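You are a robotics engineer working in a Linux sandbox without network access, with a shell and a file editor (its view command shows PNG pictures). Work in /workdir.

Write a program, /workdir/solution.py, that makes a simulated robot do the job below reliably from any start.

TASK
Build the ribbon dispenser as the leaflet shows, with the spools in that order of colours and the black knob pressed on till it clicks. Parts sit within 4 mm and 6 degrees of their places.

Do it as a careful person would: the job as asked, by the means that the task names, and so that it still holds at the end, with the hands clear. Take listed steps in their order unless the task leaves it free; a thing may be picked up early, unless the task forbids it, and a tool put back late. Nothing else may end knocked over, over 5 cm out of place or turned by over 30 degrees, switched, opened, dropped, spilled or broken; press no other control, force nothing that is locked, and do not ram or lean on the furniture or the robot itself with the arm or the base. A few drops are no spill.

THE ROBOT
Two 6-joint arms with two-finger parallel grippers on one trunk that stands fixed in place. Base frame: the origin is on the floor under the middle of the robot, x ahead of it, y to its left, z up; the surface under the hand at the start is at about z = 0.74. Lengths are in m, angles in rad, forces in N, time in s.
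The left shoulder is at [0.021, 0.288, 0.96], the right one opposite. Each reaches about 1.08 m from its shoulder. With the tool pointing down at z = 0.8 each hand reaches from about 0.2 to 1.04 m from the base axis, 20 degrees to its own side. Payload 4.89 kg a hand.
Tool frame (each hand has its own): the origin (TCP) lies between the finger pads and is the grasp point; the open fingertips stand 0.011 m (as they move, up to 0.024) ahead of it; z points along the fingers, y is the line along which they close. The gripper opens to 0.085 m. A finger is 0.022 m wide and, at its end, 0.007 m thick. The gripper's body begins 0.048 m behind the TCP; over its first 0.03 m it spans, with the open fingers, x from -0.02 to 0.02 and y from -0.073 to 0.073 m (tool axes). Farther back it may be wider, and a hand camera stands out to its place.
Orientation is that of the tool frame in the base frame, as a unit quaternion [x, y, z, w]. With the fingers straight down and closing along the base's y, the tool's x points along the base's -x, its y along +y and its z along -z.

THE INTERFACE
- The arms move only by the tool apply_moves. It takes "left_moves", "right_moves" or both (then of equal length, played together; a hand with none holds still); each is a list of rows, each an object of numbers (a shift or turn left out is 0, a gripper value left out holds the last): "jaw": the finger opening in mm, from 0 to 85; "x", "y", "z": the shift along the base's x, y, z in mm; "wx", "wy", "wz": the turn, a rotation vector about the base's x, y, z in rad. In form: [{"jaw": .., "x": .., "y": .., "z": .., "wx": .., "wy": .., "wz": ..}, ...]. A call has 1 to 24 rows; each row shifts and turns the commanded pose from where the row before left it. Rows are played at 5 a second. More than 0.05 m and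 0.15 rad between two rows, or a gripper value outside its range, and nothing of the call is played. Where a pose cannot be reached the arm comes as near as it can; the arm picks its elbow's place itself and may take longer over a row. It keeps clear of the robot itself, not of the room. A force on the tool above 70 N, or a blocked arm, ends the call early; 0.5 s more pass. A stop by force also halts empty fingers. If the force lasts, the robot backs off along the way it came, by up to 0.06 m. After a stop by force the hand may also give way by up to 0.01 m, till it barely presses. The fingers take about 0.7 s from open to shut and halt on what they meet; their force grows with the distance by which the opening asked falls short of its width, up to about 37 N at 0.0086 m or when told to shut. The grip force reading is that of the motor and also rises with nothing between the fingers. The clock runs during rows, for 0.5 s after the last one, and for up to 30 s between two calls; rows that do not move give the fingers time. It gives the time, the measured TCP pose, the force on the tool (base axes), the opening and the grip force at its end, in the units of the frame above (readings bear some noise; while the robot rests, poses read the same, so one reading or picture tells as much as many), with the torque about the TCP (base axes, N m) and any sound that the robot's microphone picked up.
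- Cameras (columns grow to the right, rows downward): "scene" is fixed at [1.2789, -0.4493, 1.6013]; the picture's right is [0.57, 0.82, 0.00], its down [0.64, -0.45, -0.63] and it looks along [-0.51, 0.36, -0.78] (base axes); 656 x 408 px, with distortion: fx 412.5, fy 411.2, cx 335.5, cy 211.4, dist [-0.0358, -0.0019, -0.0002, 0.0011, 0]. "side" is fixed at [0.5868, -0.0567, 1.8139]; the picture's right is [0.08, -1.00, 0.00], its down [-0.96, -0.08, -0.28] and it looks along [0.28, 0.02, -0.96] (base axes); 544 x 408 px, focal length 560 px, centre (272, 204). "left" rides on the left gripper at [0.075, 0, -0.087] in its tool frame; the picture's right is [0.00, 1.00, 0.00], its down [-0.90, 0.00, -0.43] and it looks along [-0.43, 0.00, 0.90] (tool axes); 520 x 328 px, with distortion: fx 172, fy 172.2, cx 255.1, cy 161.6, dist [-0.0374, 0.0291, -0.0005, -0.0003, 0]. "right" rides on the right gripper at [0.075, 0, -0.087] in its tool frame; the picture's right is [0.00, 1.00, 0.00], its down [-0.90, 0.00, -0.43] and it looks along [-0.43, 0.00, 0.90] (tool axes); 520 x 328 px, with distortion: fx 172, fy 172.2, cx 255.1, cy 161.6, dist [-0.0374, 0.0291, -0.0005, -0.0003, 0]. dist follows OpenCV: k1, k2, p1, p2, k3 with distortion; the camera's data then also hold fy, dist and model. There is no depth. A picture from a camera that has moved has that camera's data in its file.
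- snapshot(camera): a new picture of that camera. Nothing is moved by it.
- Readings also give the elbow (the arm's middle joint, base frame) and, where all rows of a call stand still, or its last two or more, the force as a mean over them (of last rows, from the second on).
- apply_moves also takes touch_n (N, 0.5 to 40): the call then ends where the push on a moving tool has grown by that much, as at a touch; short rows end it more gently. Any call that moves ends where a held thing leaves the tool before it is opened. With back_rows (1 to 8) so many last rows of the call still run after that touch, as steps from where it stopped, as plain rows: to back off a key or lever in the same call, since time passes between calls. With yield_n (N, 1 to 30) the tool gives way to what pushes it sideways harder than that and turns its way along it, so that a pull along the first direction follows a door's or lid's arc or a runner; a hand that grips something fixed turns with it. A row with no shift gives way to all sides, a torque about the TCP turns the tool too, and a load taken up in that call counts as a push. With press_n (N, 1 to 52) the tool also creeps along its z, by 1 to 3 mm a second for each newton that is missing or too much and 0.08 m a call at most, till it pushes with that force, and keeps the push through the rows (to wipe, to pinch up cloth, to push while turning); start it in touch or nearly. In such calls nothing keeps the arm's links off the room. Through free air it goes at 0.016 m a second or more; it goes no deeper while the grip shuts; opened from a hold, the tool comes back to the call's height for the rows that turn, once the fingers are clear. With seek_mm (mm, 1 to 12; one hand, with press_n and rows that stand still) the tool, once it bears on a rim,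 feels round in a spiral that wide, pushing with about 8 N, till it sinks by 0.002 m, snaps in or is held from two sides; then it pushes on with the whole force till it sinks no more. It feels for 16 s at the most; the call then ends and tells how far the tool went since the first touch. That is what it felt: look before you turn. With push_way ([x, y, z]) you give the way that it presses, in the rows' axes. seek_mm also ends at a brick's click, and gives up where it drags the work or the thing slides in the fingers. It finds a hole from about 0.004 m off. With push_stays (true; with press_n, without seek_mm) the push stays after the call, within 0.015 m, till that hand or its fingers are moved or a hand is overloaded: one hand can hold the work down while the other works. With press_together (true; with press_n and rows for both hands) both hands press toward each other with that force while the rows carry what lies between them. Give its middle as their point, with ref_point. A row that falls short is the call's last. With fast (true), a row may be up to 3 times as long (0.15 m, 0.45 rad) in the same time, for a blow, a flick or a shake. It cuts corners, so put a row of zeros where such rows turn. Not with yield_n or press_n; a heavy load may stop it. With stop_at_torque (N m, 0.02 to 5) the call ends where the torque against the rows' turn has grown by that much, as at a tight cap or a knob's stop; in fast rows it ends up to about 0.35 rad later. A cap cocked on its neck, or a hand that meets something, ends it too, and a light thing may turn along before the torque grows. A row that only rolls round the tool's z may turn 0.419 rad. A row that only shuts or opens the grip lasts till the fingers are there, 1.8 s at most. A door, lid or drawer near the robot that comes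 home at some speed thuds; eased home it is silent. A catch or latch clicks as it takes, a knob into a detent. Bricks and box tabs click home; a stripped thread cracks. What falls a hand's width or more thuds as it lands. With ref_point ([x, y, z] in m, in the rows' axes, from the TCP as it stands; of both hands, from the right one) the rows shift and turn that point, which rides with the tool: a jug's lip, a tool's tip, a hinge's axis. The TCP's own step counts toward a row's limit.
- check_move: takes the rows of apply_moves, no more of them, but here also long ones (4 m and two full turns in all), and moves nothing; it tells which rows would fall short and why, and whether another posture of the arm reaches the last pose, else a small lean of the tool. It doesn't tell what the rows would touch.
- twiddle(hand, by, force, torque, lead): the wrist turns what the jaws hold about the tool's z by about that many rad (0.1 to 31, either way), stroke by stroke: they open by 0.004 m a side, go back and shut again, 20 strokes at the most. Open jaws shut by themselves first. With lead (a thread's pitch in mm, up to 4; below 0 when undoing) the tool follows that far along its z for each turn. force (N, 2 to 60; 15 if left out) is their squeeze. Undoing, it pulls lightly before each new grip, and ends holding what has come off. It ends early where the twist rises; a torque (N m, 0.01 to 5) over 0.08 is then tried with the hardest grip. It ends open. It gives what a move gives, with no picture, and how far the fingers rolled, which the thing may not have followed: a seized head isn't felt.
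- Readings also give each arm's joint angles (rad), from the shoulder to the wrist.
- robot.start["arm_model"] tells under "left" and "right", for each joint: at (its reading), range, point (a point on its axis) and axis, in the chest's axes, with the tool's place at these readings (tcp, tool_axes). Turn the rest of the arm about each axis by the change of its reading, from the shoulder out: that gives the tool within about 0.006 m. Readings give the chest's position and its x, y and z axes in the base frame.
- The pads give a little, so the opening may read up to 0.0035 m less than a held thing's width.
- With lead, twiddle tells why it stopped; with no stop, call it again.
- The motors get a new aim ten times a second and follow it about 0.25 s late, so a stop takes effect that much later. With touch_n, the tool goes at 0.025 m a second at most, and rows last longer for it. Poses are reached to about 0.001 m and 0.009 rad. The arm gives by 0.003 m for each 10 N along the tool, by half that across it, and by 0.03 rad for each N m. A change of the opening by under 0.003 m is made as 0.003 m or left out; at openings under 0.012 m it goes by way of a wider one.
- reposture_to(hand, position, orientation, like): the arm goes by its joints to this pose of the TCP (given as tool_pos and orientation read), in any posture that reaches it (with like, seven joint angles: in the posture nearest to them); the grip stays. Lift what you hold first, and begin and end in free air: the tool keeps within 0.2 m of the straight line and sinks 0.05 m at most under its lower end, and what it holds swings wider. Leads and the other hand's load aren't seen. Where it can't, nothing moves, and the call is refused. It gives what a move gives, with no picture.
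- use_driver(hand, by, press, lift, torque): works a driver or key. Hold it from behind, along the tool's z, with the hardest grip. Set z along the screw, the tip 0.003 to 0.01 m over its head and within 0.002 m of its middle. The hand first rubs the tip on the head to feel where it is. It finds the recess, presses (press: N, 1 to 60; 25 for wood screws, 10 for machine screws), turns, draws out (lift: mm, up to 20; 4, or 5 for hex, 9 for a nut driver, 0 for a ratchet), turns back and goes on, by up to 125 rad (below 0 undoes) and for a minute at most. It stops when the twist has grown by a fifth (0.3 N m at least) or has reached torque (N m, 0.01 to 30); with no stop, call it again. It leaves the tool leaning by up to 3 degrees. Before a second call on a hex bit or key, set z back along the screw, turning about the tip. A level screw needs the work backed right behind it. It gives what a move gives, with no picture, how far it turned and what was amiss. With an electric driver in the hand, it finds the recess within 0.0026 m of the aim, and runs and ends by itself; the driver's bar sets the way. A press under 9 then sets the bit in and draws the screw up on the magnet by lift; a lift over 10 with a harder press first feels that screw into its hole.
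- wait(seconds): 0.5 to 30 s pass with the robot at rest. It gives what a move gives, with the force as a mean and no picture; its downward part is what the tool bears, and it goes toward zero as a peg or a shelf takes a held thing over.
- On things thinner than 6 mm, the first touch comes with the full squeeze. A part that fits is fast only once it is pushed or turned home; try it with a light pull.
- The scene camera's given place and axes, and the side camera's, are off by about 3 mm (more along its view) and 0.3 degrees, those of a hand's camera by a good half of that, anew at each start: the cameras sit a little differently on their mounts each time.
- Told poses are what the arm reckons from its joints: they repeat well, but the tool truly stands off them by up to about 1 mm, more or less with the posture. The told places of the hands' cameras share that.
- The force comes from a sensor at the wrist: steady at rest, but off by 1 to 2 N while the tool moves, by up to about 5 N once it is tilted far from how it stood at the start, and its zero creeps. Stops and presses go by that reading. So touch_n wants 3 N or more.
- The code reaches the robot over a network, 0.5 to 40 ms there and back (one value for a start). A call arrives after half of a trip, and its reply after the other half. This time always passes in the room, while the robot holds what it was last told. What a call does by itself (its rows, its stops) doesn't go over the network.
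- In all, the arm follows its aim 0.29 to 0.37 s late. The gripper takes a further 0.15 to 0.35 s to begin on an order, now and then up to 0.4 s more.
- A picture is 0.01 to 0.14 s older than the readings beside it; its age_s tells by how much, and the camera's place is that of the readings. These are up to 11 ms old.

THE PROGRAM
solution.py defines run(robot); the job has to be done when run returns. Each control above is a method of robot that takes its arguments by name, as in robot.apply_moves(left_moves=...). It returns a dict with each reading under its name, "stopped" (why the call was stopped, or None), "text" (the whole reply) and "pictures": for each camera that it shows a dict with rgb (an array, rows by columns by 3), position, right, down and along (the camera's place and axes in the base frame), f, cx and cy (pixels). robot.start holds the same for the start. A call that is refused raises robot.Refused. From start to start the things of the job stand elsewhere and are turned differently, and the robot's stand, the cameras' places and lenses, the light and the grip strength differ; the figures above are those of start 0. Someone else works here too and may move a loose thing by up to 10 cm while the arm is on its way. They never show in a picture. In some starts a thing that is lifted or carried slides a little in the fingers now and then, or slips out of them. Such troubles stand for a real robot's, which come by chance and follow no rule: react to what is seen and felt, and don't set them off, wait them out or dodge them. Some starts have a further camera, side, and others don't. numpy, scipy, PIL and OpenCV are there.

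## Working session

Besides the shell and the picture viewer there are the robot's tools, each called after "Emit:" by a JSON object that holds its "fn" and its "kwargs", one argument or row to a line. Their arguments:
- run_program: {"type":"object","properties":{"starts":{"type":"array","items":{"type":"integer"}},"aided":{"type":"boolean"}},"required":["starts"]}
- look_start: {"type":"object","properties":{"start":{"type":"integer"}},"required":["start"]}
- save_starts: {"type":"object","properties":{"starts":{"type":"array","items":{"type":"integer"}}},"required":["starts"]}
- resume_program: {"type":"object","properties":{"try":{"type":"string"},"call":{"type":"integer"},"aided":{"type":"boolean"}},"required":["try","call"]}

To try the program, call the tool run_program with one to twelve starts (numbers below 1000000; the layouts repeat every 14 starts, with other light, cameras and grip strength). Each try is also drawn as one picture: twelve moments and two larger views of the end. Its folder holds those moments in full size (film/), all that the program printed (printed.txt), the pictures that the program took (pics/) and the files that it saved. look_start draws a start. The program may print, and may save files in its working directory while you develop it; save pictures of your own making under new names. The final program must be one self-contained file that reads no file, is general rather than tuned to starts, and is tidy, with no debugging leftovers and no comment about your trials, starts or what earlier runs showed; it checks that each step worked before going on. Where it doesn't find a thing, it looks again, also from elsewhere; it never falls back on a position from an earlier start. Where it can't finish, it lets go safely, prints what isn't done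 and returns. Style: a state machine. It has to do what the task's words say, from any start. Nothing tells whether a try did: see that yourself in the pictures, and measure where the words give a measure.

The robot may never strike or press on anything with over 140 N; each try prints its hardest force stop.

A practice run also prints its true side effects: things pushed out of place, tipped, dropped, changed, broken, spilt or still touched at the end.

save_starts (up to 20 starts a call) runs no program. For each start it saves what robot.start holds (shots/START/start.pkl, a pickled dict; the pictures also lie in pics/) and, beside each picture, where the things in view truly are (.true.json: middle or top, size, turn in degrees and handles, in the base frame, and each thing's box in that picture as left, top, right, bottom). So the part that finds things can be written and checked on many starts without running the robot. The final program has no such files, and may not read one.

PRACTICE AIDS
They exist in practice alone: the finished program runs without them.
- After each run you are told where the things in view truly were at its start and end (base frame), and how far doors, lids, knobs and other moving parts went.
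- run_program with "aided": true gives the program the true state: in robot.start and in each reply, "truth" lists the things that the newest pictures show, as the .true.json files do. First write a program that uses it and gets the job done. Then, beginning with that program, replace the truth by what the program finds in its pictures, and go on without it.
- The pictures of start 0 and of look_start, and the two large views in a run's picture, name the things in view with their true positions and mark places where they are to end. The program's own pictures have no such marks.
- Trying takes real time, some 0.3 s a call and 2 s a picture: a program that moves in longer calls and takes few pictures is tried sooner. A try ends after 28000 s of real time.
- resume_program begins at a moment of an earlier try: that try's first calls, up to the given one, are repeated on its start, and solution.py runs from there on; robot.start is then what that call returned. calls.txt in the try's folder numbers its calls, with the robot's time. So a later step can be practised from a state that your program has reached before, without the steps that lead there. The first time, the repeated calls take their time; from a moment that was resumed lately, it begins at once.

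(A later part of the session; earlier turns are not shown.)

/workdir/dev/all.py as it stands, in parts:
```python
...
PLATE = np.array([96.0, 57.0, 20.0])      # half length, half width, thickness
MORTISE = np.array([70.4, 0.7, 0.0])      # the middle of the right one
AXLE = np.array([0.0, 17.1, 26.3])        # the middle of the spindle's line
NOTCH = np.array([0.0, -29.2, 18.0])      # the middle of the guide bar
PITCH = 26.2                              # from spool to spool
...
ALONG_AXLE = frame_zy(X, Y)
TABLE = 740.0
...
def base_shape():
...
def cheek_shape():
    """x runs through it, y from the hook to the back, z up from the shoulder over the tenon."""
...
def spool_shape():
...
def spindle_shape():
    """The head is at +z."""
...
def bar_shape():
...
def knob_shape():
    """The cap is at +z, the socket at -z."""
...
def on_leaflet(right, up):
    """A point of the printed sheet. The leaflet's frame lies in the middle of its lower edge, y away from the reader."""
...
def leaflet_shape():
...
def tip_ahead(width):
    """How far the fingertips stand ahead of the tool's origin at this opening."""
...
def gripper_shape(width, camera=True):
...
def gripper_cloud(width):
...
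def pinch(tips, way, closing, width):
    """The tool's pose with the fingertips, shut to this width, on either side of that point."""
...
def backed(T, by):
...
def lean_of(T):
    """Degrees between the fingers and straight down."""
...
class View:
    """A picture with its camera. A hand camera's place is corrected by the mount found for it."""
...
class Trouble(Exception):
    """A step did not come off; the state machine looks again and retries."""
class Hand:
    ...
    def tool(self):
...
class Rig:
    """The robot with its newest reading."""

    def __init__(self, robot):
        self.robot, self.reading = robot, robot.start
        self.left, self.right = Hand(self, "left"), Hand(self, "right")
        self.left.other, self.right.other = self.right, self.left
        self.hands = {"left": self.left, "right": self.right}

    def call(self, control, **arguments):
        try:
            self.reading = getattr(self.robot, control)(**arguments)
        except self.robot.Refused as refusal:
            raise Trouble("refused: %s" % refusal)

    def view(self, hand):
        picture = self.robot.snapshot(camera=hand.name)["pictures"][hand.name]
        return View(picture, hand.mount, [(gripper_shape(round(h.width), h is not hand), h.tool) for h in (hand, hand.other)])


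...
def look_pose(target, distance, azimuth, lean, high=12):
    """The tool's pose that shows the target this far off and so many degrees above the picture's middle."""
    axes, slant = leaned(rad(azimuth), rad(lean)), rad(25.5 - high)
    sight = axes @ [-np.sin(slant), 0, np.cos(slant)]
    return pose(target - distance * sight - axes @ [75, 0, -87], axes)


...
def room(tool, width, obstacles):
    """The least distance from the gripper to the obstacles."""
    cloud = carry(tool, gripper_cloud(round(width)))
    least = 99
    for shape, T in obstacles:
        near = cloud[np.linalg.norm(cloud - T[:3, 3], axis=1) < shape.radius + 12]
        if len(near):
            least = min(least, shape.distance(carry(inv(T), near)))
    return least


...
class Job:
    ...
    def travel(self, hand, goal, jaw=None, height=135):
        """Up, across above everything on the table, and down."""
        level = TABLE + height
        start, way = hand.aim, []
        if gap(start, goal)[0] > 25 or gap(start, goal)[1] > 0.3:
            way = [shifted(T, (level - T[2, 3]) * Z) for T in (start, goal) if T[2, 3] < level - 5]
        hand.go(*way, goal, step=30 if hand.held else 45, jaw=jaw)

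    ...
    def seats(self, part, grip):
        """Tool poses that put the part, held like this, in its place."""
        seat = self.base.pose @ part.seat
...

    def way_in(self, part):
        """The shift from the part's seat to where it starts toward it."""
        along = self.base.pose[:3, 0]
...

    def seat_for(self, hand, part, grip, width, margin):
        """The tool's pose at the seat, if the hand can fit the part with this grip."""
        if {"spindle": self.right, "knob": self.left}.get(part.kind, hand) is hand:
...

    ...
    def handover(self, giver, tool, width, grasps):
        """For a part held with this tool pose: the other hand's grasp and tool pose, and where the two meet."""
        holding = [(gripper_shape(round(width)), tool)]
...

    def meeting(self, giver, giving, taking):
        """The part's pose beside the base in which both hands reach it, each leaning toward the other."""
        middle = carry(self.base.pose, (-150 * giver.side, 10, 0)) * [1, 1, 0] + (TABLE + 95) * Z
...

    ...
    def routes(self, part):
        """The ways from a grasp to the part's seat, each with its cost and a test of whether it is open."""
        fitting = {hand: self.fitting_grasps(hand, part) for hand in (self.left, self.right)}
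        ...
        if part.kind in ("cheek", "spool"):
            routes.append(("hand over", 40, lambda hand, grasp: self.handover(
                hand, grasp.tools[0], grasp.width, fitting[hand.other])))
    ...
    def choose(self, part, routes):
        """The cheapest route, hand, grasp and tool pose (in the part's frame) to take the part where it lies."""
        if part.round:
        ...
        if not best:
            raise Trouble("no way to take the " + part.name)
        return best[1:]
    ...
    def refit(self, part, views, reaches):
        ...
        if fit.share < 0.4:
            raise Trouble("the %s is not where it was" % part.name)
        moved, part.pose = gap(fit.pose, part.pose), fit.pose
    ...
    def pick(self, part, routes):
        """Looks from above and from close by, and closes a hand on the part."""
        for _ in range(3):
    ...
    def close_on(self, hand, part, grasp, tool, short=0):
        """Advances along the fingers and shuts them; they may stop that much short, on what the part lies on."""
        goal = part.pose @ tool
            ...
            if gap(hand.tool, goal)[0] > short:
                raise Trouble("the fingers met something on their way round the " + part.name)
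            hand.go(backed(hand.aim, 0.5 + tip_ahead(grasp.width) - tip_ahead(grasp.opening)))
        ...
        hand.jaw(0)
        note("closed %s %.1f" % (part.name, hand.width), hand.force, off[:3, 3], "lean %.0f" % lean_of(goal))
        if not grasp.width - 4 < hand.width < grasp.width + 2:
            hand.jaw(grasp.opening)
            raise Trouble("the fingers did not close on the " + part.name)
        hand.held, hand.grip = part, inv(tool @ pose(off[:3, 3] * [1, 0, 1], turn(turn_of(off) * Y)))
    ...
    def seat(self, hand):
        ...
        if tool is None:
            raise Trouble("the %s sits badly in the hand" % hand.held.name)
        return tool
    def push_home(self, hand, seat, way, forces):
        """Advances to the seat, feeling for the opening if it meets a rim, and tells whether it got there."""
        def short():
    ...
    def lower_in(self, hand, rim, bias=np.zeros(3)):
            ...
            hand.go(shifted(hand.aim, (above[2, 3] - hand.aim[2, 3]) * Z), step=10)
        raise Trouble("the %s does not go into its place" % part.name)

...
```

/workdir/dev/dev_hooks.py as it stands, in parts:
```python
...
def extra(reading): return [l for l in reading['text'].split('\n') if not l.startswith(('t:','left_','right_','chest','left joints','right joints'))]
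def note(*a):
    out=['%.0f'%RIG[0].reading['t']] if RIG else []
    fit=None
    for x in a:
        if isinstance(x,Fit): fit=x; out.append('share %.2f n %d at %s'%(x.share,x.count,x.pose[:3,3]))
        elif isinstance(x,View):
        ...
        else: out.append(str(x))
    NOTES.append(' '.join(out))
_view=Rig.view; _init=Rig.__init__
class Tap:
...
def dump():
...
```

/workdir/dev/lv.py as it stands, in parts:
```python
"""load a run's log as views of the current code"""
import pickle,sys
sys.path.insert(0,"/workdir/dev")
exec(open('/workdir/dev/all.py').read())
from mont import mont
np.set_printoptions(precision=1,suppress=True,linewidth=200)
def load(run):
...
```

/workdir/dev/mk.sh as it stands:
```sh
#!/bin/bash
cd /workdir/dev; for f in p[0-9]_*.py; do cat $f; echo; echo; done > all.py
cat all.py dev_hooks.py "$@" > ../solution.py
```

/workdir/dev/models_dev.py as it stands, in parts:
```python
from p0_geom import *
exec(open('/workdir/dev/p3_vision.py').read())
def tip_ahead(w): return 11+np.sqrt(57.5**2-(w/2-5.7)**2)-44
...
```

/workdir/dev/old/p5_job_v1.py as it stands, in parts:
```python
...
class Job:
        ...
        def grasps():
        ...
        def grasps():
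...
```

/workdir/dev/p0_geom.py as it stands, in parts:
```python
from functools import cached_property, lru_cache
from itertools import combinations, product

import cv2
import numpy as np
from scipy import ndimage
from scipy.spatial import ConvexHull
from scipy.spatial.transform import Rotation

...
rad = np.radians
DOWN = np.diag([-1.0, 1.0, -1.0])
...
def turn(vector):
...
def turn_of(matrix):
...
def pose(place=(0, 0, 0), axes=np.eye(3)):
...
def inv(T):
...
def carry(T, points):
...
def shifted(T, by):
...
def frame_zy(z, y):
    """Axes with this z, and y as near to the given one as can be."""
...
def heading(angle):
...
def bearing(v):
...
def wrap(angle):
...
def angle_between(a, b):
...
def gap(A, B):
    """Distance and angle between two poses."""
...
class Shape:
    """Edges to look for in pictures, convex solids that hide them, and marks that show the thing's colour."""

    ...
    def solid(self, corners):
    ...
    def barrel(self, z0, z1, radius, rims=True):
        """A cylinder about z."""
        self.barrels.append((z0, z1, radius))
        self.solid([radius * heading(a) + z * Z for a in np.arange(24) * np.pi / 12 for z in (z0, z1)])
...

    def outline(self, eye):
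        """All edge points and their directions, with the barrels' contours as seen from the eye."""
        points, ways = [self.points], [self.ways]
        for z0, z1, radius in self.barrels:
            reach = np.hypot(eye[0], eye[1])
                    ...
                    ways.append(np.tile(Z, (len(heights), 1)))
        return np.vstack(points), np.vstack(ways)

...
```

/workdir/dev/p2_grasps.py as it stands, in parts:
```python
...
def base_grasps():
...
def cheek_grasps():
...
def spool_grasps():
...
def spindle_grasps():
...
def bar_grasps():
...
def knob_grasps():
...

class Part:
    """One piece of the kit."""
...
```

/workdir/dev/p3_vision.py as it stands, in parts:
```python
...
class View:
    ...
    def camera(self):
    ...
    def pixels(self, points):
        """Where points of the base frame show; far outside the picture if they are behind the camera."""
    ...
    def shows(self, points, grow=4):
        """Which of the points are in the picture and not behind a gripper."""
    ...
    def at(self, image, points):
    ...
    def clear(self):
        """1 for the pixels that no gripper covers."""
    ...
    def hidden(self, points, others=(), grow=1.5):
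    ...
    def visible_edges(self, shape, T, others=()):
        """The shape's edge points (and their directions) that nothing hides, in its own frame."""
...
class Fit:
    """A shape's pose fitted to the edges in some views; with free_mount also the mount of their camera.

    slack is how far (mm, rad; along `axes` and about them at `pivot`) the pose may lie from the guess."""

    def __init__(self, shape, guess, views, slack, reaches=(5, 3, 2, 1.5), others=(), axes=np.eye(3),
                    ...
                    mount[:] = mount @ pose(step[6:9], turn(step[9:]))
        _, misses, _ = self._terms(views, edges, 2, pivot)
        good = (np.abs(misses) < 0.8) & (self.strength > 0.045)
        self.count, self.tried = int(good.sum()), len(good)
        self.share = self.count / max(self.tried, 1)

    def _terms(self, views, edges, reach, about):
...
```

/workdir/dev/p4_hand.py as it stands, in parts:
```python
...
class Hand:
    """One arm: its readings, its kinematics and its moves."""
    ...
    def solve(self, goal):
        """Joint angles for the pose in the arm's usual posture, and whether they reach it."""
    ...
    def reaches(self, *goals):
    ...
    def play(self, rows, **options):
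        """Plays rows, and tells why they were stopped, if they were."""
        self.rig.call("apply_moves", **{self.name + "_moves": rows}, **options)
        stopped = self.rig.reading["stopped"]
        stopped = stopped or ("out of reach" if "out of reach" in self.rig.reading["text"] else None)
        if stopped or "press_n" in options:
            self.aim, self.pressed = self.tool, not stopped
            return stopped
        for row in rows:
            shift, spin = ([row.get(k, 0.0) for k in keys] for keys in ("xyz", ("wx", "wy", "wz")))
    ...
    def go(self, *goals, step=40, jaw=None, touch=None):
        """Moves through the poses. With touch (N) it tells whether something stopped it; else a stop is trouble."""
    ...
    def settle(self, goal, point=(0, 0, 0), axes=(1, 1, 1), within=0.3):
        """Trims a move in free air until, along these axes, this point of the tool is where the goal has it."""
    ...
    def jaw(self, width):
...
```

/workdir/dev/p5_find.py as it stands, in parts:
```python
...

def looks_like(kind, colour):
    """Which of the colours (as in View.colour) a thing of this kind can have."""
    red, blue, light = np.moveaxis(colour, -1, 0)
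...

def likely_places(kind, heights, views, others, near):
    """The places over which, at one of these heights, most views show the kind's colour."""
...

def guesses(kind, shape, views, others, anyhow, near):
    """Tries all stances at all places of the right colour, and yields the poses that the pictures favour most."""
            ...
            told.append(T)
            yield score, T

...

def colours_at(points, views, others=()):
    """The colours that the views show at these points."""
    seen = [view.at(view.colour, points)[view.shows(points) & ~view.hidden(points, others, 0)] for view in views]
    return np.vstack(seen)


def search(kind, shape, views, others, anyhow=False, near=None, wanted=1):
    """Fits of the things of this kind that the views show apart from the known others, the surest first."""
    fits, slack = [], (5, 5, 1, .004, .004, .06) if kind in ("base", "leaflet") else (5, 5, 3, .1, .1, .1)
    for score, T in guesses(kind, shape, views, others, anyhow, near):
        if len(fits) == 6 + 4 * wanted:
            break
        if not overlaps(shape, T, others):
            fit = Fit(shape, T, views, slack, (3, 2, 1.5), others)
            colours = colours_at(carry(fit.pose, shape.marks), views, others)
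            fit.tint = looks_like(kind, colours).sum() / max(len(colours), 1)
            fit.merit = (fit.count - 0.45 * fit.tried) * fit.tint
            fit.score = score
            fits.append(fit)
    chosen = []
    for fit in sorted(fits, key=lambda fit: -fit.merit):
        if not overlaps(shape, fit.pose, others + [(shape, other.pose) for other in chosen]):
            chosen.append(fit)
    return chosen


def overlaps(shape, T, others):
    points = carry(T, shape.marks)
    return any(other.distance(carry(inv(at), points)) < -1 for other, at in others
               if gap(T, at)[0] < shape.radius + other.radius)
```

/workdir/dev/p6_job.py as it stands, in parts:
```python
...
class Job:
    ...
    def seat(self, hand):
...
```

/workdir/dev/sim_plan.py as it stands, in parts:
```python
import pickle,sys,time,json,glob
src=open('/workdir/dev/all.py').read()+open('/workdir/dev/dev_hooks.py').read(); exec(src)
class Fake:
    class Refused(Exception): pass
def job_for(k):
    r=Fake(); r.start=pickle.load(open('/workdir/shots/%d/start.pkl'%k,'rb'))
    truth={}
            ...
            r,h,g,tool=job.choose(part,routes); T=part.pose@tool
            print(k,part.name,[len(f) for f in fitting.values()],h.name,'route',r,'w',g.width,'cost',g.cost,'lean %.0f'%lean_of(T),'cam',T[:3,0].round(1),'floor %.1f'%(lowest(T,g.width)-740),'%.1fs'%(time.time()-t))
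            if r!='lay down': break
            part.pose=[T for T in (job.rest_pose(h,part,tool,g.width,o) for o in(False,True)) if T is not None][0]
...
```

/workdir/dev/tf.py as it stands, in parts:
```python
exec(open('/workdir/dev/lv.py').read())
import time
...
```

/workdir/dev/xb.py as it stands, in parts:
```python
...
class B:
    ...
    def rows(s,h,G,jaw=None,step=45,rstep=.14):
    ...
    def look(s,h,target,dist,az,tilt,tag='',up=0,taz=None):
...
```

View /workdir/v/a.png

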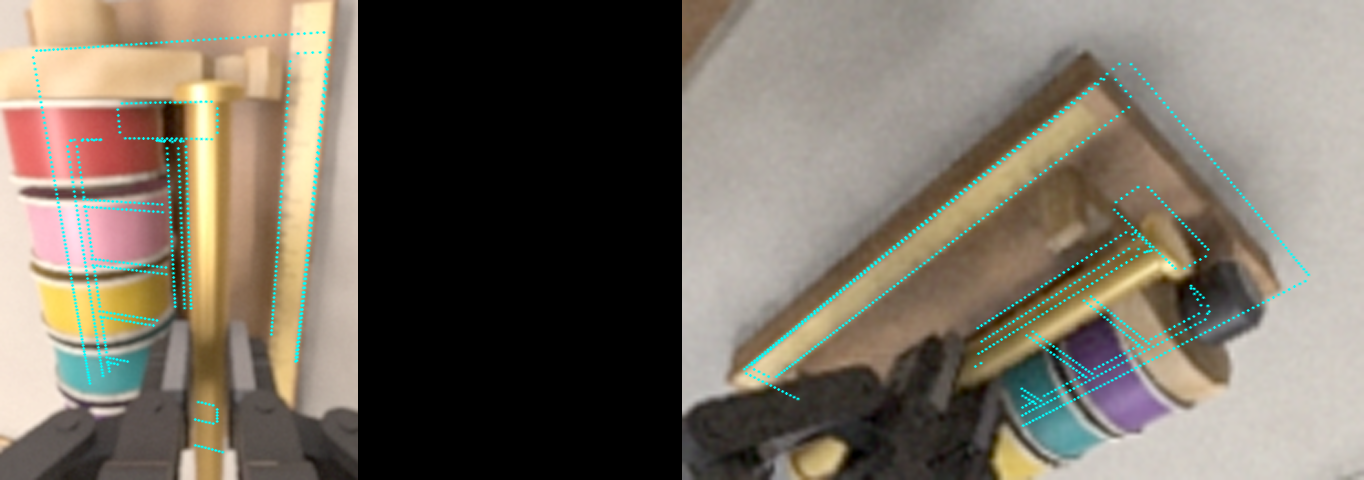

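```bash
cd /workdir/dev; cp p6_job.py old/p6_job_v1.py; cp p5_find.py old/p5_v1.py; python3 - <<'E'
s=open('p0_geom.py').read()
s=s.replace('''from functools import cached_property, lru_cache
from itertools import combinations, product

import cv2
import numpy as np
from scipy import ndimage
from scipy.spatial import ConvexHull
''','''"""Builds the ribbon dispenser from its kit, as the leaflet shows.

The hand cameras find the parts by fitting their edge models. The base is slid to where both hands reach it and
serves to calibrate the cameras. Each part is then taken, passed on or turned over if need be, measured in the
fingers, fitted by touch and checked by sight. Job is the state machine. Lengths are in mm.
"""
from enum import Enum
from functools import cached_property, lru_cache
from itertools import combinations, product

import cv2
import numpy as np
from scipy.linalg import eigvalsh
from scipy.optimize import linear_sum_assignment
from scipy.spatial import ConvexHull
''')
s=s.replace("self.barrels.append((z0, z1, radius))","self.barrels.append((np.eye(4), z0, z1, radius))")
a=s.index("        for z0, z1, radius in self.barrels:"); b=s.index("        return np.vstack(points), np.vstack(ways)")
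s=s[:a]+'''        for T, z0, z1, radius in self.barrels:
            seen_from = carry(inv(T), eye)
            reach = np.hypot(*seen_from[:2])
            if reach > 1.2 * radius:
                heights = np.linspace(z0 + 1.5, z1 - 1.5, max(2, int((z1 - z0) / self.spacing)))[:, None]
                for side in (-1, 1):
                    flank = radius * heading(bearing(seen_from) + side * np.arccos(radius / reach))
                    points.append(carry(T, flank + heights * Z))
                    ways.append(np.tile(T[:3, 2], (len(heights), 1)))
'''+s[b:]
s=s.replace('''    def outline(self, eye):''','''    def add(self, shape, T):
        self.points = np.vstack([self.points, carry(T, shape.points)])
        self.ways = np.vstack([self.ways, shape.ways @ T[:3, :3].T])
        self.barrels += [(T @ at, *size) for at, *size in shape.barrels]
        for _, corners in shape.solids:
            self.solid(carry(T, corners))

    def outline(self, eye):''')
open('p0_geom.py','w').write(s)

s=open('p3_vision.py').read()
s=s.replace('''        _, misses, _ = self._terms(views, edges, 2, pivot)
        good = (np.abs(misses) < 0.8) & (self.strength > 0.045)
        self.count, self.tried = int(good.sum()), len(good)
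        self.share = self.count / max(self.tried, 1)
''','''        rows, misses, _ = self._terms(views, edges, 2, pivot)
        good, pulls = (np.abs(misses) < 0.8) & (self.strength > 0.045), rows[:, :3]
        self.count, self.tried = int(good.sum()), len(good)
        self.share = self.count / max(self.tried, 1)
        self.weakest = eigvalsh(pulls[good].T @ pulls[good] + self.share * np.eye(3), pulls.T @ pulls + np.eye(3))[0]
''')
s=s.replace('''    slack is how far (mm, rad; along `axes` and about them at `pivot`) the pose may lie from the guess."""''',
'''    slack is how far (mm, rad; along `axes` and about them at `pivot`) the pose may lie from the guess. share is
    the part of the edges that match, and weakest the same for those that fix the least supported direction."""''')
open('p3_vision.py','w').write(s)

s=open('p2_grasps.py').read()
s=s[:s.index('class Part:')].rstrip()+'\n'
open('p2_grasps.py','w').write(s)

s=open('p5_find.py').read()
a=s.index('def likely_places'); b=s.index('def guesses')
s=s[:a]+'''def likely_places(kind, heights, views, others):
    """The places over which, at one of these heights, two or more views look and most show the kind's colour."""
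    step = 3 if kind in ("knob", "spindle", "bar") else 4
    places = np.array(list(product(range(*(900, 1300) if kind == "leaflet" else (590, 1150), step),
                                   range(-600, 560, step), (0,))), float)
    span, least = {"spool": (46, 0.3), "base": (30, 0.6), "leaflet": (30, 0.3)}.get(kind, (8, 0.7))
    tints = [cv2.blur(looks_like(kind, view.colour).astype(np.float32),
                      (int(span * view.focal[0] / (view.camera[2, 3] - TABLE)) | 1,) * 2) for view in views]
    likely = np.zeros(len(places), bool)
    for height in heights:
        points, votes = places + height * Z, np.zeros((3, len(places)))
        for view, tint in zip(views, tints):
            column, row = np.clip(view.pixels(points), 0, np.array(tint.shape[::-1]) - 1).round().astype(int).T
            looks = view.clear[row, column] * (np.linalg.norm(points - view.camera[:3, 3], axis=1) < SIGHT_RANGE)
            vote = looks * np.stack([tint[row, column] > least, looks, looks])
            tinted = np.flatnonzero(vote[0])
            vote[:2, tinted[view.hidden(points[tinted], others, 0)]] = 0
            votes += vote
        likely |= (votes[0] > 0.6 * votes[1]) & (votes[2] > 1)
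    return places[likely]


'''+s[b:]
s=s.replace('def guesses(kind, shape, views, others, anyhow, near):','def guesses(kind, shape, views, others, anyhow):').replace('views, others, near)','views, others)').replace('yield score, T','yield T')
a=s.index('def colours_at'); b=s.index('def overlaps')
s=s[:a]+'''def colours_at(points, views, others=()):
    """The colours that the views show at these points."""
    return np.vstack([view.at(view.colour, points)[view.shows(points) & ~view.hidden(points, others, 0)]
                      for view in views])


class Sighting(Fit):
    """A fit of a thing of some kind near a guess, judged also by its colour."""

    def __init__(self, kind, shape, guess, views, others, reaches=(3, 2, 1.5)):
        views = [view for view in views if gap(view.camera, guess)[0] < SIGHT_RANGE + shape.radius]
        slack = (5, 5, 1, .004, .004, .06) if kind in ("base", "leaflet") else (5, 5, 3, .1, .1, .1)
        super().__init__(shape, guess, views or [], slack, reaches, others)
        colours = colours_at(carry(self.pose, shape.marks), views, others)
        self.colour = np.median(colours[:, :2], 0) if len(colours) > 2 else None
        self.tint = looks_like(kind, colours).mean() if len(colours) > 2 else 1.0
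        self.merit = (self.count - 0.45 * self.tried) * self.tint
        self.sound = self.count > 50 and self.share > 0.5 and self.weakest > 0.35 and self.tint > 0.55


def search(kind, shape, views, others, anyhow, wanted):
    """Sightings of things of this kind apart from the known others, the surest first."""
    sightings = []
    for T in guesses(kind, shape, views, others, anyhow):
        if not overlaps(shape, T, others):
            sightings.append(Sighting(kind, shape, T, views, others))
        if len(sightings) == 6 + 4 * wanted:
            break
    return sightings


def distinct(shape, sightings, others):
    """The sound sightings that claim no space of a surer one or of a known thing."""
    chosen = []
    for sighting in sorted(sightings, key=lambda sighting: -sighting.merit):
        if sighting.sound and not overlaps(shape, sighting.pose, others + [(shape, s.pose) for s in chosen]):
            chosen.append(sighting)
    return chosen


'''+s[b:]
s=s.replace('views or []','views').replace('''
def looks_like''','''
SIGHT_RANGE = 480.0       # farther than this a hand camera shows too little


def looks_like''',1)
open('p5_find.py','w').write(s)
E
rm p6_job.py
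cat > p6_scene.py <<'E'
# ---------------------------------------------------------------- what is known of the table

class Part:
    """A thing on the table."""

    def __init__(self, name, kind, shape, grasps=(), seat=None):
        self.name, self.kind, self.shape, self.grasps = name, kind, shape, grasps
        self.round = kind in ("spool", "spindle", "knob", "bar")
        self.seat = seat          # its place in the base's frame
        self.pose = None          # None while it is lost
        self.last_place = None
        self.colour = None
        self.fitted = False
        self.misses = []          # tool poses with which it could not be taken


class Scene:
    CELL, CORNER = 4, np.array([560, -620, TABLE])

    def __init__(self, hands):
        self.hands = hands
        self.base = Part("base", "base", base_shape(), base_grasps())
        self.leaflet = Part("leaflet", "leaflet", leaflet_shape())
        cheek, spool = (cheek_shape(), cheek_grasps()), (spool_shape(), spool_grasps())
        self.cheeks = [Part(name + " cheek", "cheek", *cheek, pose(MORTISE * [side, 1, 1]))
                       for name, side in (("left", -1), ("right", 1))]
        self.spools = [Part("spool %d" % (k + 1), "spool", *spool, pose(AXLE + (k - 2) * PITCH * X, ALONG_AXLE))
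                       for k in range(5)]
        self.spindle = Part("spindle", "spindle", spindle_shape(), spindle_grasps(), pose(AXLE, ALONG_AXLE))
        self.knob = Part("knob", "knob", knob_shape(), knob_grasps(), pose(AXLE - 87.5 * X, frame_zy(-X, Y)))
        self.bar = Part("guide bar", "bar", bar_shape(), bar_grasps(), pose(NOTCH, ALONG_AXLE))
        self.parts = self.cheeks + self.spools + [self.spindle, self.knob, self.bar]
        self.things = [self.base, self.leaflet] + self.parts
        self.clicked = False
        self.free = None

    def others(self, *but):
        """Shapes and poses of all known things but these."""
        for part in self.parts:
            if part.fitted:
                part.pose = None if self.base.pose is None else self.base.pose @ part.seat
        for hand in self.hands:
            if hand.held:
                hand.held.pose = hand.tool @ hand.grip
        return [(thing.shape, thing.pose) for thing in self.things if thing.pose is not None and thing not in but]

    def assembly(self):
        return self.others(self.leaflet, *[part for part in self.parts if not part.fitted])

    def model(self, thing):
        """The shape to look for, and the other things; the base goes with its cheeks and spools."""
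        members = tuple(p for p in self.cheeks + self.spools if p.fitted) if thing is self.base else ()
        return joined(thing, members), self.others(thing, *members)

    def off_seat(self, part):
        """The part's shift from its seat in the base's frame, and its turn from it."""
        T = inv(self.base.pose) @ part.pose
        along = T[:3, 2] @ part.seat[:3, 2]
        along = abs(along) if part.kind in ("spool", "bar") else along
        return (T - part.seat)[:3, 3], np.arccos(np.clip(along, -1, 1)) if part.round else gap(T, part.seat)[1]

    def threaded(self, part):
        """Whether the spindle is part way through the cheeks, or the knob on its tip."""
        shift, angle = self.off_seat(part)
        length = {"spindle": 172, "knob": 16}.get(part.kind, 0)
        return abs(shift[0]) < length and np.hypot(*shift[1:]) < 3 + 0.1 * abs(shift[0]) and angle < 0.3

    def place(self, thing, T):
        """Notes where a thing was seen, or that it is lost, and whether it sits in its seat."""
        if thing.pose is not None:
            thing.last_place = thing.pose[:3, 3]
        thing.pose, thing.fitted = T, False
        if T is not None and thing.seat is not None:
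            shift, angle = self.off_seat(thing)
            thing.fitted = np.linalg.norm(shift) < 3.2 and angle < rad(5.5) and (thing is not self.knob or self.clicked)

    # ------------------------------------------------------------ reading the views

    def spool_of(self, colour):
        return min(self.spools, key=lambda spool: np.linalg.norm(spool.colour - colour))

    def confirm(self, things, views):
        """Measures those of the things anew that two views show; one that is not where it was counts as lost."""
        for thing in things:
            shape, others = self.model(thing)
            if thing.pose is None or (self.spindle.fitted and thing in self.cheeks + self.spools and thing.fitted):
                continue
            middle = carry(thing.pose, [shape.marks.mean(0)])
            close = [view for view in views if np.linalg.norm(middle - view.camera[:3, 3]) < 0.8 * SIGHT_RANGE
                     and len(view.visible_edges(shape, thing.pose, others)[0]) > 40]
            if len(close) > 1:
                seen = Sighting(thing.kind, shape, thing.pose, close, others, (4, 3, 2, 1.5))
                note("confirm " + thing.name, seen, close[-1], thing.pose)
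                strange = thing.kind == "spool" and seen.colour is not None and self.spool_of(seen.colour) is not thing
                self.place(thing, seen.pose if seen.sound and not strange else None)

    def find(self, things, views, thorough):
        """Searches the views for those of the things that are lost."""
        for kind in ("base", "leaflet", "spool", "cheek", "spindle", "bar", "knob"):
            lost = [thing for thing in things if thing.kind == kind and thing.pose is None]
            if not lost or (kind != "base" and self.base.pose is None):
                continue
            shape, others = self.model(lost[0])
            sightings = search(kind, shape, views, others, False, len(lost))
            sure = [sighting for sighting in distinct(shape, sightings, others) if sighting.weakest > 0.7]
            if thorough and len(sure) < len(lost) and kind not in ("base", "leaflet"):
                sightings += search(kind, shape, views, others, True, len(lost))
            sightings = distinct(shape, sightings, others)
            for sighting in sightings[:len(lost) + 1]:
                note("  found " + kind, sighting, views[-1])
            for thing, sighting in self.match_spools(lost, sightings) if kind == "spool" else zip(lost, sightings):
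                self.place(thing, sighting.pose)

    def match_spools(self, lost, sightings):
        """Pairs lost spools with sightings by colour; a full set also teaches how the real colours look."""
        sightings = [sighting for sighting in sightings if sighting.colour is not None]
        if len(lost) == 5 and len(sightings) >= 5:
            unlike = np.array([[np.linalg.norm(spool.colour - s.colour) for s in sightings[:5]] for spool in lost])
            order = linear_sum_assignment(unlike)[1]
            note("colours", order, unlike[range(5), order] * 100)
            if unlike[range(5), order].max() < 0.6:
                for spool, k in zip(lost, order):
                    spool.colour = sightings[k].colour
        pairs = {self.spool_of(sighting.colour): sighting for sighting in reversed(sightings)}
        return [(spool, pairs[spool]) for spool in lost if spool in pairs]

    def read_order(self, views):
        """Takes the spools' colours, left to right, from the leaflet's picture of the dispenser from above."""
        bands = [colours_at(carry(self.leaflet.pose, [on_leaflet(152 + 12.2 * k + right, 75 + up)
                                                      for right in (-2, 0, 2) for up in (-6, 0, 6)]), views)
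                 for k in range(-2, 3)]
        if min(map(len, bands)) < 5:
            raise Trouble("the leaflet's colours are out of sight")
        colours = [np.median(band[:, :2], 0) for band in bands]
        note("bands", *[c * 100 for c in colours])
        if min(np.linalg.norm(a - b) for a, b in combinations(colours + [np.zeros(2)], 2)) < 0.15:
            raise Trouble("the leaflet's colours cannot be told apart")
        for spool, colour in zip(self.spools, colours):
            spool.colour = colour

    def chart(self, views):
        """Maps how far each spot is from anything but bare table top and the base."""
        spots = self.CORNER + self.CELL * np.array(list(product(range(150), range(300), (0,))))
        bare = np.zeros(len(spots), bool)
        for view in views:
            row, column = np.clip(view.pixels(spots)[:, ::-1], 0, np.array(view.rgb.shape[:2]) - 1).round().astype(int).T
            shown = np.flatnonzero(looks_like("table", view.colour[row, column]) * view.clear[row, column])
            bare[shown[~view.hidden(spots[shown], self.others(self.base), 0)]] = True
        bare |= (np.abs(carry(inv(self.base.pose), spots)[:, :2]) < PLATE[:2] + 8).all(1)
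        bare = cv2.medianBlur(bare.reshape(150, 300).astype(np.uint8), 3)
        self.free = self.CELL * cv2.distanceTransform(np.pad(bare[1:-1, 1:-1], 1), cv2.DIST_L2, 5)

    def clearance(self, points):
        cells = ((points - self.CORNER)[:, :2] / self.CELL).round().astype(int)
        return self.free[tuple(np.clip(cells, 0, np.array(self.free.shape) - 1).T)].min()

    def fit_base(self, view, slack):
        """The base's pose by this view, or None if too little of it is in sight."""
        (shape, others), best = self.model(self.base), None
        for slide in (0, 6, -6, 12, -12):
            fit = Fit(shape, self.base.pose @ pose(slide * X), [view], slack, others=others)
            if not best or fit.weakest > best.weakest + 0.05:
                best = fit
            if best.tried < 150 or best.weakest > 0.6:
                break
        note("base", best, view, self.base.pose)
        return best.pose if best.tried >= 150 and best.weakest > 0.4 else None

    def align(self, own, helper):
        """Measures the base in a picture from each hand, and makes the helper's agree with the other."""
        loose, tight = (4, 4, 1, .003, .003, .03), (2, 2, 1.5, .003, .003, .005)
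        seen = self.fit_base(own, loose)
        if seen is None:
            seen = self.fit_base(helper, loose)
            if seen is None:
                raise Trouble("the base is not where it was")
            self.base.pose = seen
        else:
            self.base.pose = seen
            again = self.fit_base(helper, tight)
            if again is not None:
                helper.told = seen @ inv(again) @ helper.told
        return [own, helper]

    def track_held(self, hand, views):
        """Measures how the part sits between the pads; it may have slid or swung there."""
        part, pivot, best = hand.held, (tip_ahead(hand.width) - 9) * Z, None
        for slide, swing in ((0, 0), (5 * Z, 0), (10 * Z, 0), (0, .2), (0, -.2), (6 * Z, .2), (6 * Z, -.2),
                             (7 * X, 0), (-7 * X, 0)):
            guess = hand.tool @ pose(pivot + slide, turn(Y * swing)) @ pose(-pivot) @ hand.grip
            fit = Fit(part.shape, guess, views, (4, 0.5, 4, .015, .1, .03), others=self.others(part),
                      axes=hand.tool[:3, :3], pivot=carry(hand.tool, pivot))
            if not best or fit.share + fit.weakest > best.share + best.weakest + 0.08:
                best = fit
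            if best.weakest > 0.7:
                break
        note("held " + part.name, best, views[-1], hand.tool @ hand.grip)
        if best.share < 0.45:
            raise Trouble("the %s is not in the hand as it was taken" % part.name)
        hand.grip = inv(hand.tool) @ best.pose


@lru_cache(None)
def joined(thing, members):
    if not members:
        return thing.shape
    shape = Shape(thing.shape.marks)
    for member, T in [(thing, np.eye(4))] + [(part, part.seat) for part in members]:
        shape.add(member.shape, T)
    return shape
E
```

```text
(no output)
```

```bash
cd /workdir/dev; cat > p7_plan.py <<'E'
# ---------------------------------------------------------------- planning

def leaned(azimuth, lean):
    """Tool axes with the camera looking toward the azimuth, and the fingers leaned that way (degrees)."""
    return turn(Z * rad(azimuth)) @ turn(-Y * rad(lean)) @ DOWN


def look_pose(target, distance, azimuth, lean, high=12):
    """The tool's pose that shows the target this far off and so many degrees above the picture's middle."""
    axes, slant = leaned(azimuth, lean), rad(25.5 - high)
    sight = axes @ [-np.sin(slant), 0, np.cos(slant)]
    return pose(target - distance * sight - axes @ [75, 0, -87], axes)


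def hover(tool):
    return shifted(backed(tool, 40), 40 * Z)


def distance_to(obstacles, points):
    least = 99
    for shape, T in obstacles:
        near = points[np.linalg.norm(points - T[:3, 3], axis=1) < shape.radius + 35]
        if len(near):
            least = min(least, shape.distance(carry(inv(T), near)))
    return least


def room(tool, width, obstacles):
    """The least distance from the gripper to the obstacles."""
    return distance_to(obstacles, carry(tool, gripper_cloud(round(width))))


def lowest(tool, width):
    return (gripper_cloud(round(width)) @ tool[2, :3]).min() + tool[2, 3]


class Planner:
    def __init__(self, scene):
        self.scene, self.base = scene, scene.base
        self.left, self.right = scene.hands

    # ------------------------------------------------------------ where to look from, and how to get about

    def look_poses(self, hand, target, wanted):
        """Tool poses that show the target, as near as can be to these azimuths (off the arm's) and leans."""
        outward, obstacles, poses = np.degrees(bearing(hand.outward(target))), self.scene.others(), []
        for azimuth, lean in wanted:
            for share, more, distance in ((1, 0, 190), (1, 12, 200), (.7, 18, 220), (.5, 24, 260), (.4, 28, 310)):
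                tool = look_pose(target, distance, outward + share * azimuth, min(lean + more, 48))
                if hand.reaches(tool) and room(tool, 85, obstacles) > 18:
                    poses.append(tool)
                    break
        return poses

    def watch_pose(self, hand, point, azimuth, busy):
        """A pose from which to see this point of the base's frame, clear of the other hand in the busy poses."""
        azimuth = np.degrees(bearing(self.base.pose[:3, 1])) - hand.side * azimuth
        obstacles = [(gripper_shape(round(hand.other.width) + 10), T) for T in busy]
        for distance, lean, swing in ((240, 30, 0), (245, 38, 0), (260, 44, 0), (260, 44, -15), (260, 44, 15), (300, 48, 0)):
            tool = look_pose(carry(self.base.pose, point), distance, azimuth + swing, lean, 3)
            if hand.reaches(tool) and room(tool, 85, obstacles) > 28 and room(tool, 85, self.scene.others()) > 15:
                return tool
        raise Trouble("the %s hand has no place to watch from" % hand.name)

    def way_out(self, hand, T, height):
        """Poses that lead from this one up to the height, and away from the leaflet."""
        way, leaflet = [T], self.scene.leaflet.pose
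        if T[2, 3] < TABLE + height - 5:
            ups = [shifted(T, (TABLE + height - T[2, 3]) * Z - inward * hand.outward(T[:3, 3])) for inward in (0, 15, 30, 50)]
            way.append(next((up for up in ups if hand.reaches(up)), ups[-1]))
        if leaflet is not None:
            _, depth, up = carry(inv(leaflet), way[-1][:3, 3])
            too_near = depth + 145 - up * np.tan(rad(30))
            if too_near > 5:
                way.append(shifted(way[-1], -too_near * leaflet[:3, 1]))
        return way[1:]

    # ------------------------------------------------------------ the base

    def base_is_set(self):
        x, y, _ = self.base.pose[:3, 3]
        return 740 < x < 815 and -118 < y < 58 and angle_between(self.base.pose[:3, 0], -Y) < rad(8)

    def base_path(self):
        """Slide, turn and slide again, well clear of all else, till the base lies squarely before both hands."""
        start = self.base.pose
        swing = wrap(-np.pi / 2 - bearing(start[:3, 0]))
        rim = PLATE * [(a, b, 0) for a, b in product(np.linspace(-1, 1, 11), repeat=2) if 1 in (abs(a), abs(b))]

        def at(place, share):
            return pose((*place, start[2, 3]), turn(Z * swing * share) @ start[:3, :3])

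        def crowding(poses, wanted=22):
            return sum(max(0, wanted - self.scene.clearance(carry(T, rim))) ** 2 for T in poses)

        def slide(a, b, share):
            return crowding(at(place, share) for place in np.linspace(a, b, 6)) + 0.2 * np.linalg.norm(np.subtract(a, b))

        goals = {goal: 0.3 * crowding([at(goal, 1)], 50) + 3 * (goal[0] - 765) + 0.01 * (goal[1] + 30) ** 2
                 for goal in product((765, 790), range(-100, 41, 10))}
        pivots = {pivot: slide(start[:2, 3], pivot, 0) + crowding(at(pivot, share) for share in np.linspace(0, 1, 12))
                  for pivot in product(range(765, 900, 25), range(-130, 60, 20))}
        pivot, goal = min(product(pivots, goals), key=lambda p: pivots[p[0]] + goals[p[1]] + slide(*p, 1))
        note("base path", pivot, goal, "%.0f %.0f %.0f" % (pivots[pivot], goals[goal], slide(pivot, goal, 1)))
        return [at(pivot, share) for share in np.linspace(0, 1, 4)] + [at(goal, 1)]

    def base_routes(self, path):
        def is_open(hand, grasp):
            tools = [T @ grasp.tools[0] for T in [self.base.pose] + path]
            return hand.reaches(*tools) and np.abs(np.diff([hand.solve(T)[0][5] for T in tools])).max() < 2
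        return [("slide", 0, is_open)]

    # ------------------------------------------------------------ seats

    def seats(self, part, grip):
        """Tool poses that put the part, held like this, in its place."""
        seat = self.base.pose @ part.seat
        if not part.round:
            return [seat @ inv(grip)]
        up = Z - 0.33 * (part.kind == "bar") * self.base.pose[:3, 1]
        return [pose(seat[:3, 3], frame_zy(seat[:3, 2], up)) @ inv(pose(grip[:3, 3], frame_zy(flip * grip[:3, 2], -Z)))
                for flip in ((1, -1) if part.kind in ("spool", "bar") else (1,))]

    def way_in(self, part):
        """The shift from the part's seat to where it starts toward it."""
        along = self.base.pose[:3, 0]
        return {"cheek": 30 * Z, "spool": 60 * Z, "bar": 36 * Z, "spindle": 180 * along, "knob": -26 * along}[part.kind]

    def seat_for(self, hand, part, grip, width, margin):
        """The tool's pose at the seat, if the hand can fit the part with this grip."""
        if {"spindle": self.right, "knob": self.left}.get(part.kind, hand) is hand:
            for tool in sorted(self.seats(part, grip), key=lambda T: T[1, 0] * -hand.side):
                if (lean_of(tool) < (70 if part.kind == "knob" else 38) + 8 * (margin < 0)
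                        and lowest(tool, width) > TABLE + 11 + margin
                        and room(tool, width + 5, self.scene.assembly()) > margin
                        and hand.reaches(tool, shifted(tool, self.way_in(part)), shifted(tool, 90 * Z))):
                    return tool
        return None

    def seat(self, hand):
        part = hand.held
        tool = self.seat_for(hand, part, hand.grip, hand.width, -2.5 if part.kind == "spindle" else -1)
        if tool is None:
            raise Trouble("the %s sits badly in the hand" % part.name)
        return tool

    def fitting_grasps(self, hand, part):
        return [grasp for grasp in part.grasps
                if self.seat_for(hand, part, inv(grasp.tools[0]), grasp.width, 1.2) is not None]

    # ------------------------------------------------------------ changing the grasp

    def handover(self, giver, tool, width, grasps):
        """For a part held with this tool pose: the other hand's grasp and tool pose, and where the two meet."""
        holding = [(gripper_shape(round(width)), tool)]
        for grasp in sorted(grasps, key=lambda grasp: grasp.cost):
            for taking in grasp.tools:
                crosswise = abs(taking[:3, 2] @ tool[:3, 2]) < 0.25 and abs(taking[:3, 1] @ tool[:3, 1]) < 0.13
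                if (crosswise and all(room(backed(taking, by), opening, holding) > 3 for by, opening in
                                      ((0, grasp.width), (0, grasp.opening), (25, grasp.opening)))
                        and all(room(backed(tool, by), width + 12, [(gripper_shape(round(grasp.width)), taking)]) > 3
                                for by in (0, 20))):
                    meeting = self.meeting(giver, tool, taking)
                    if meeting is not None:
                        return grasp, taking, meeting
        return None

    def meeting(self, giver, giving, taking):
        """The part's pose beside the base in which both hands reach it, each leaning toward the other."""
        middle = carry(self.base.pose, (-150 * giver.side, 10, 0)) * [1, 1, 0] + (TABLE + 95) * Z
        local = frame_zy(giving[:3, 2] + taking[:3, 2], giving[:3, 2] - taking[:3, 2])
        for azimuth, lean in product((0, 20, -20), (10, 0, -10)):
            toward = heading(rad(azimuth - 90 * giver.side))
            T = pose(middle, turn(np.cross(toward, Z) * rad(lean)) @ frame_zy(-Z, toward) @ local.T)
            if all(hand.reaches(T @ tool, backed(T @ tool, 60)) and lowest(T @ tool, 60) > TABLE + 60
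                   for hand, tool in ((giver, giving), (giver.other, taking))):
                return T
        return None

    def spare_spots(self, part):
        """Free spots of the table that both hands reach, those behind the base first."""
        spots = sorted(product(range(-175, 176, 25), range(-138, 170, 25)), key=lambda s: np.hypot(s[0], s[1] - 112))
        spots, obstacles = carry(self.base.pose, [(*spot, -PLATE[2]) for spot in spots]), self.scene.others(part)
        return [spot for spot in spots
                if self.scene.clearance(spot[None]) > 32 and distance_to(obstacles, spot[None] + 5 * Z) > 48][:8]

    def rest_pose(self, hand, part, tool, width, manner):
        """A pose on the bare table in which the hand can leave the part: on a "face", on its "side" or "anyhow"."""
        up, obstacles = -tool[:3, 2], self.scene.others(part)
        tops = {"face": {"cheek": (Z, X, -X), "spool": (Z, -Z), "knob": (Z,)}.get(part.kind, ()),
                "side": [up * [1, 1, 0]] * part.round, "anyhow": [up]}[manner]
        for top in tops:
            if np.linalg.norm(top) < 0.1 or angle_between(top, up) > rad(52):
                continue
            for spot, azimuth in product(self.spare_spots(part), rad([0, 30, -30, 60, -60, 90, -90, 180])):
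                ahead = heading(bearing(hand.outward(spot)) + azimuth)
                T = pose(spot, frame_zy(Z, np.cross(Z, ahead)) @ frame_zy(top, tool[:3, 1]).T)
                T = shifted(T, (TABLE - part.shape.lowest(T)) * Z)
                marks = carry(T, part.shape.marks)
                if ((manner == "anyhow" or lowest(T @ tool, width) > TABLE + 1)
                        and min(self.scene.clearance(marks), distance_to(obstacles, marks)) > 16
                        and room(T @ tool, width + 14, obstacles) > 6 and hand.reaches(T @ tool, hover(T @ tool))):
                    return T
        return None

    # ------------------------------------------------------------ choosing a grasp

    def routes(self, part):
        """The ways from a grasp to the part's seat, each with its cost and a test of whether it is open."""
        fitting = {hand: self.fitting_grasps(hand, part) for hand in (self.left, self.right)}
        routes = [("fit", 0, lambda hand, grasp: grasp in fitting[hand])]
        if part.kind in ("cheek", "spool"):
            routes.append(("hand over", 40, lambda hand, grasp: self.handover(
                hand, grasp.tools[0], grasp.width, fitting[hand.other])))
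        for cost, manner in ((70, "face"), (95, "side")):
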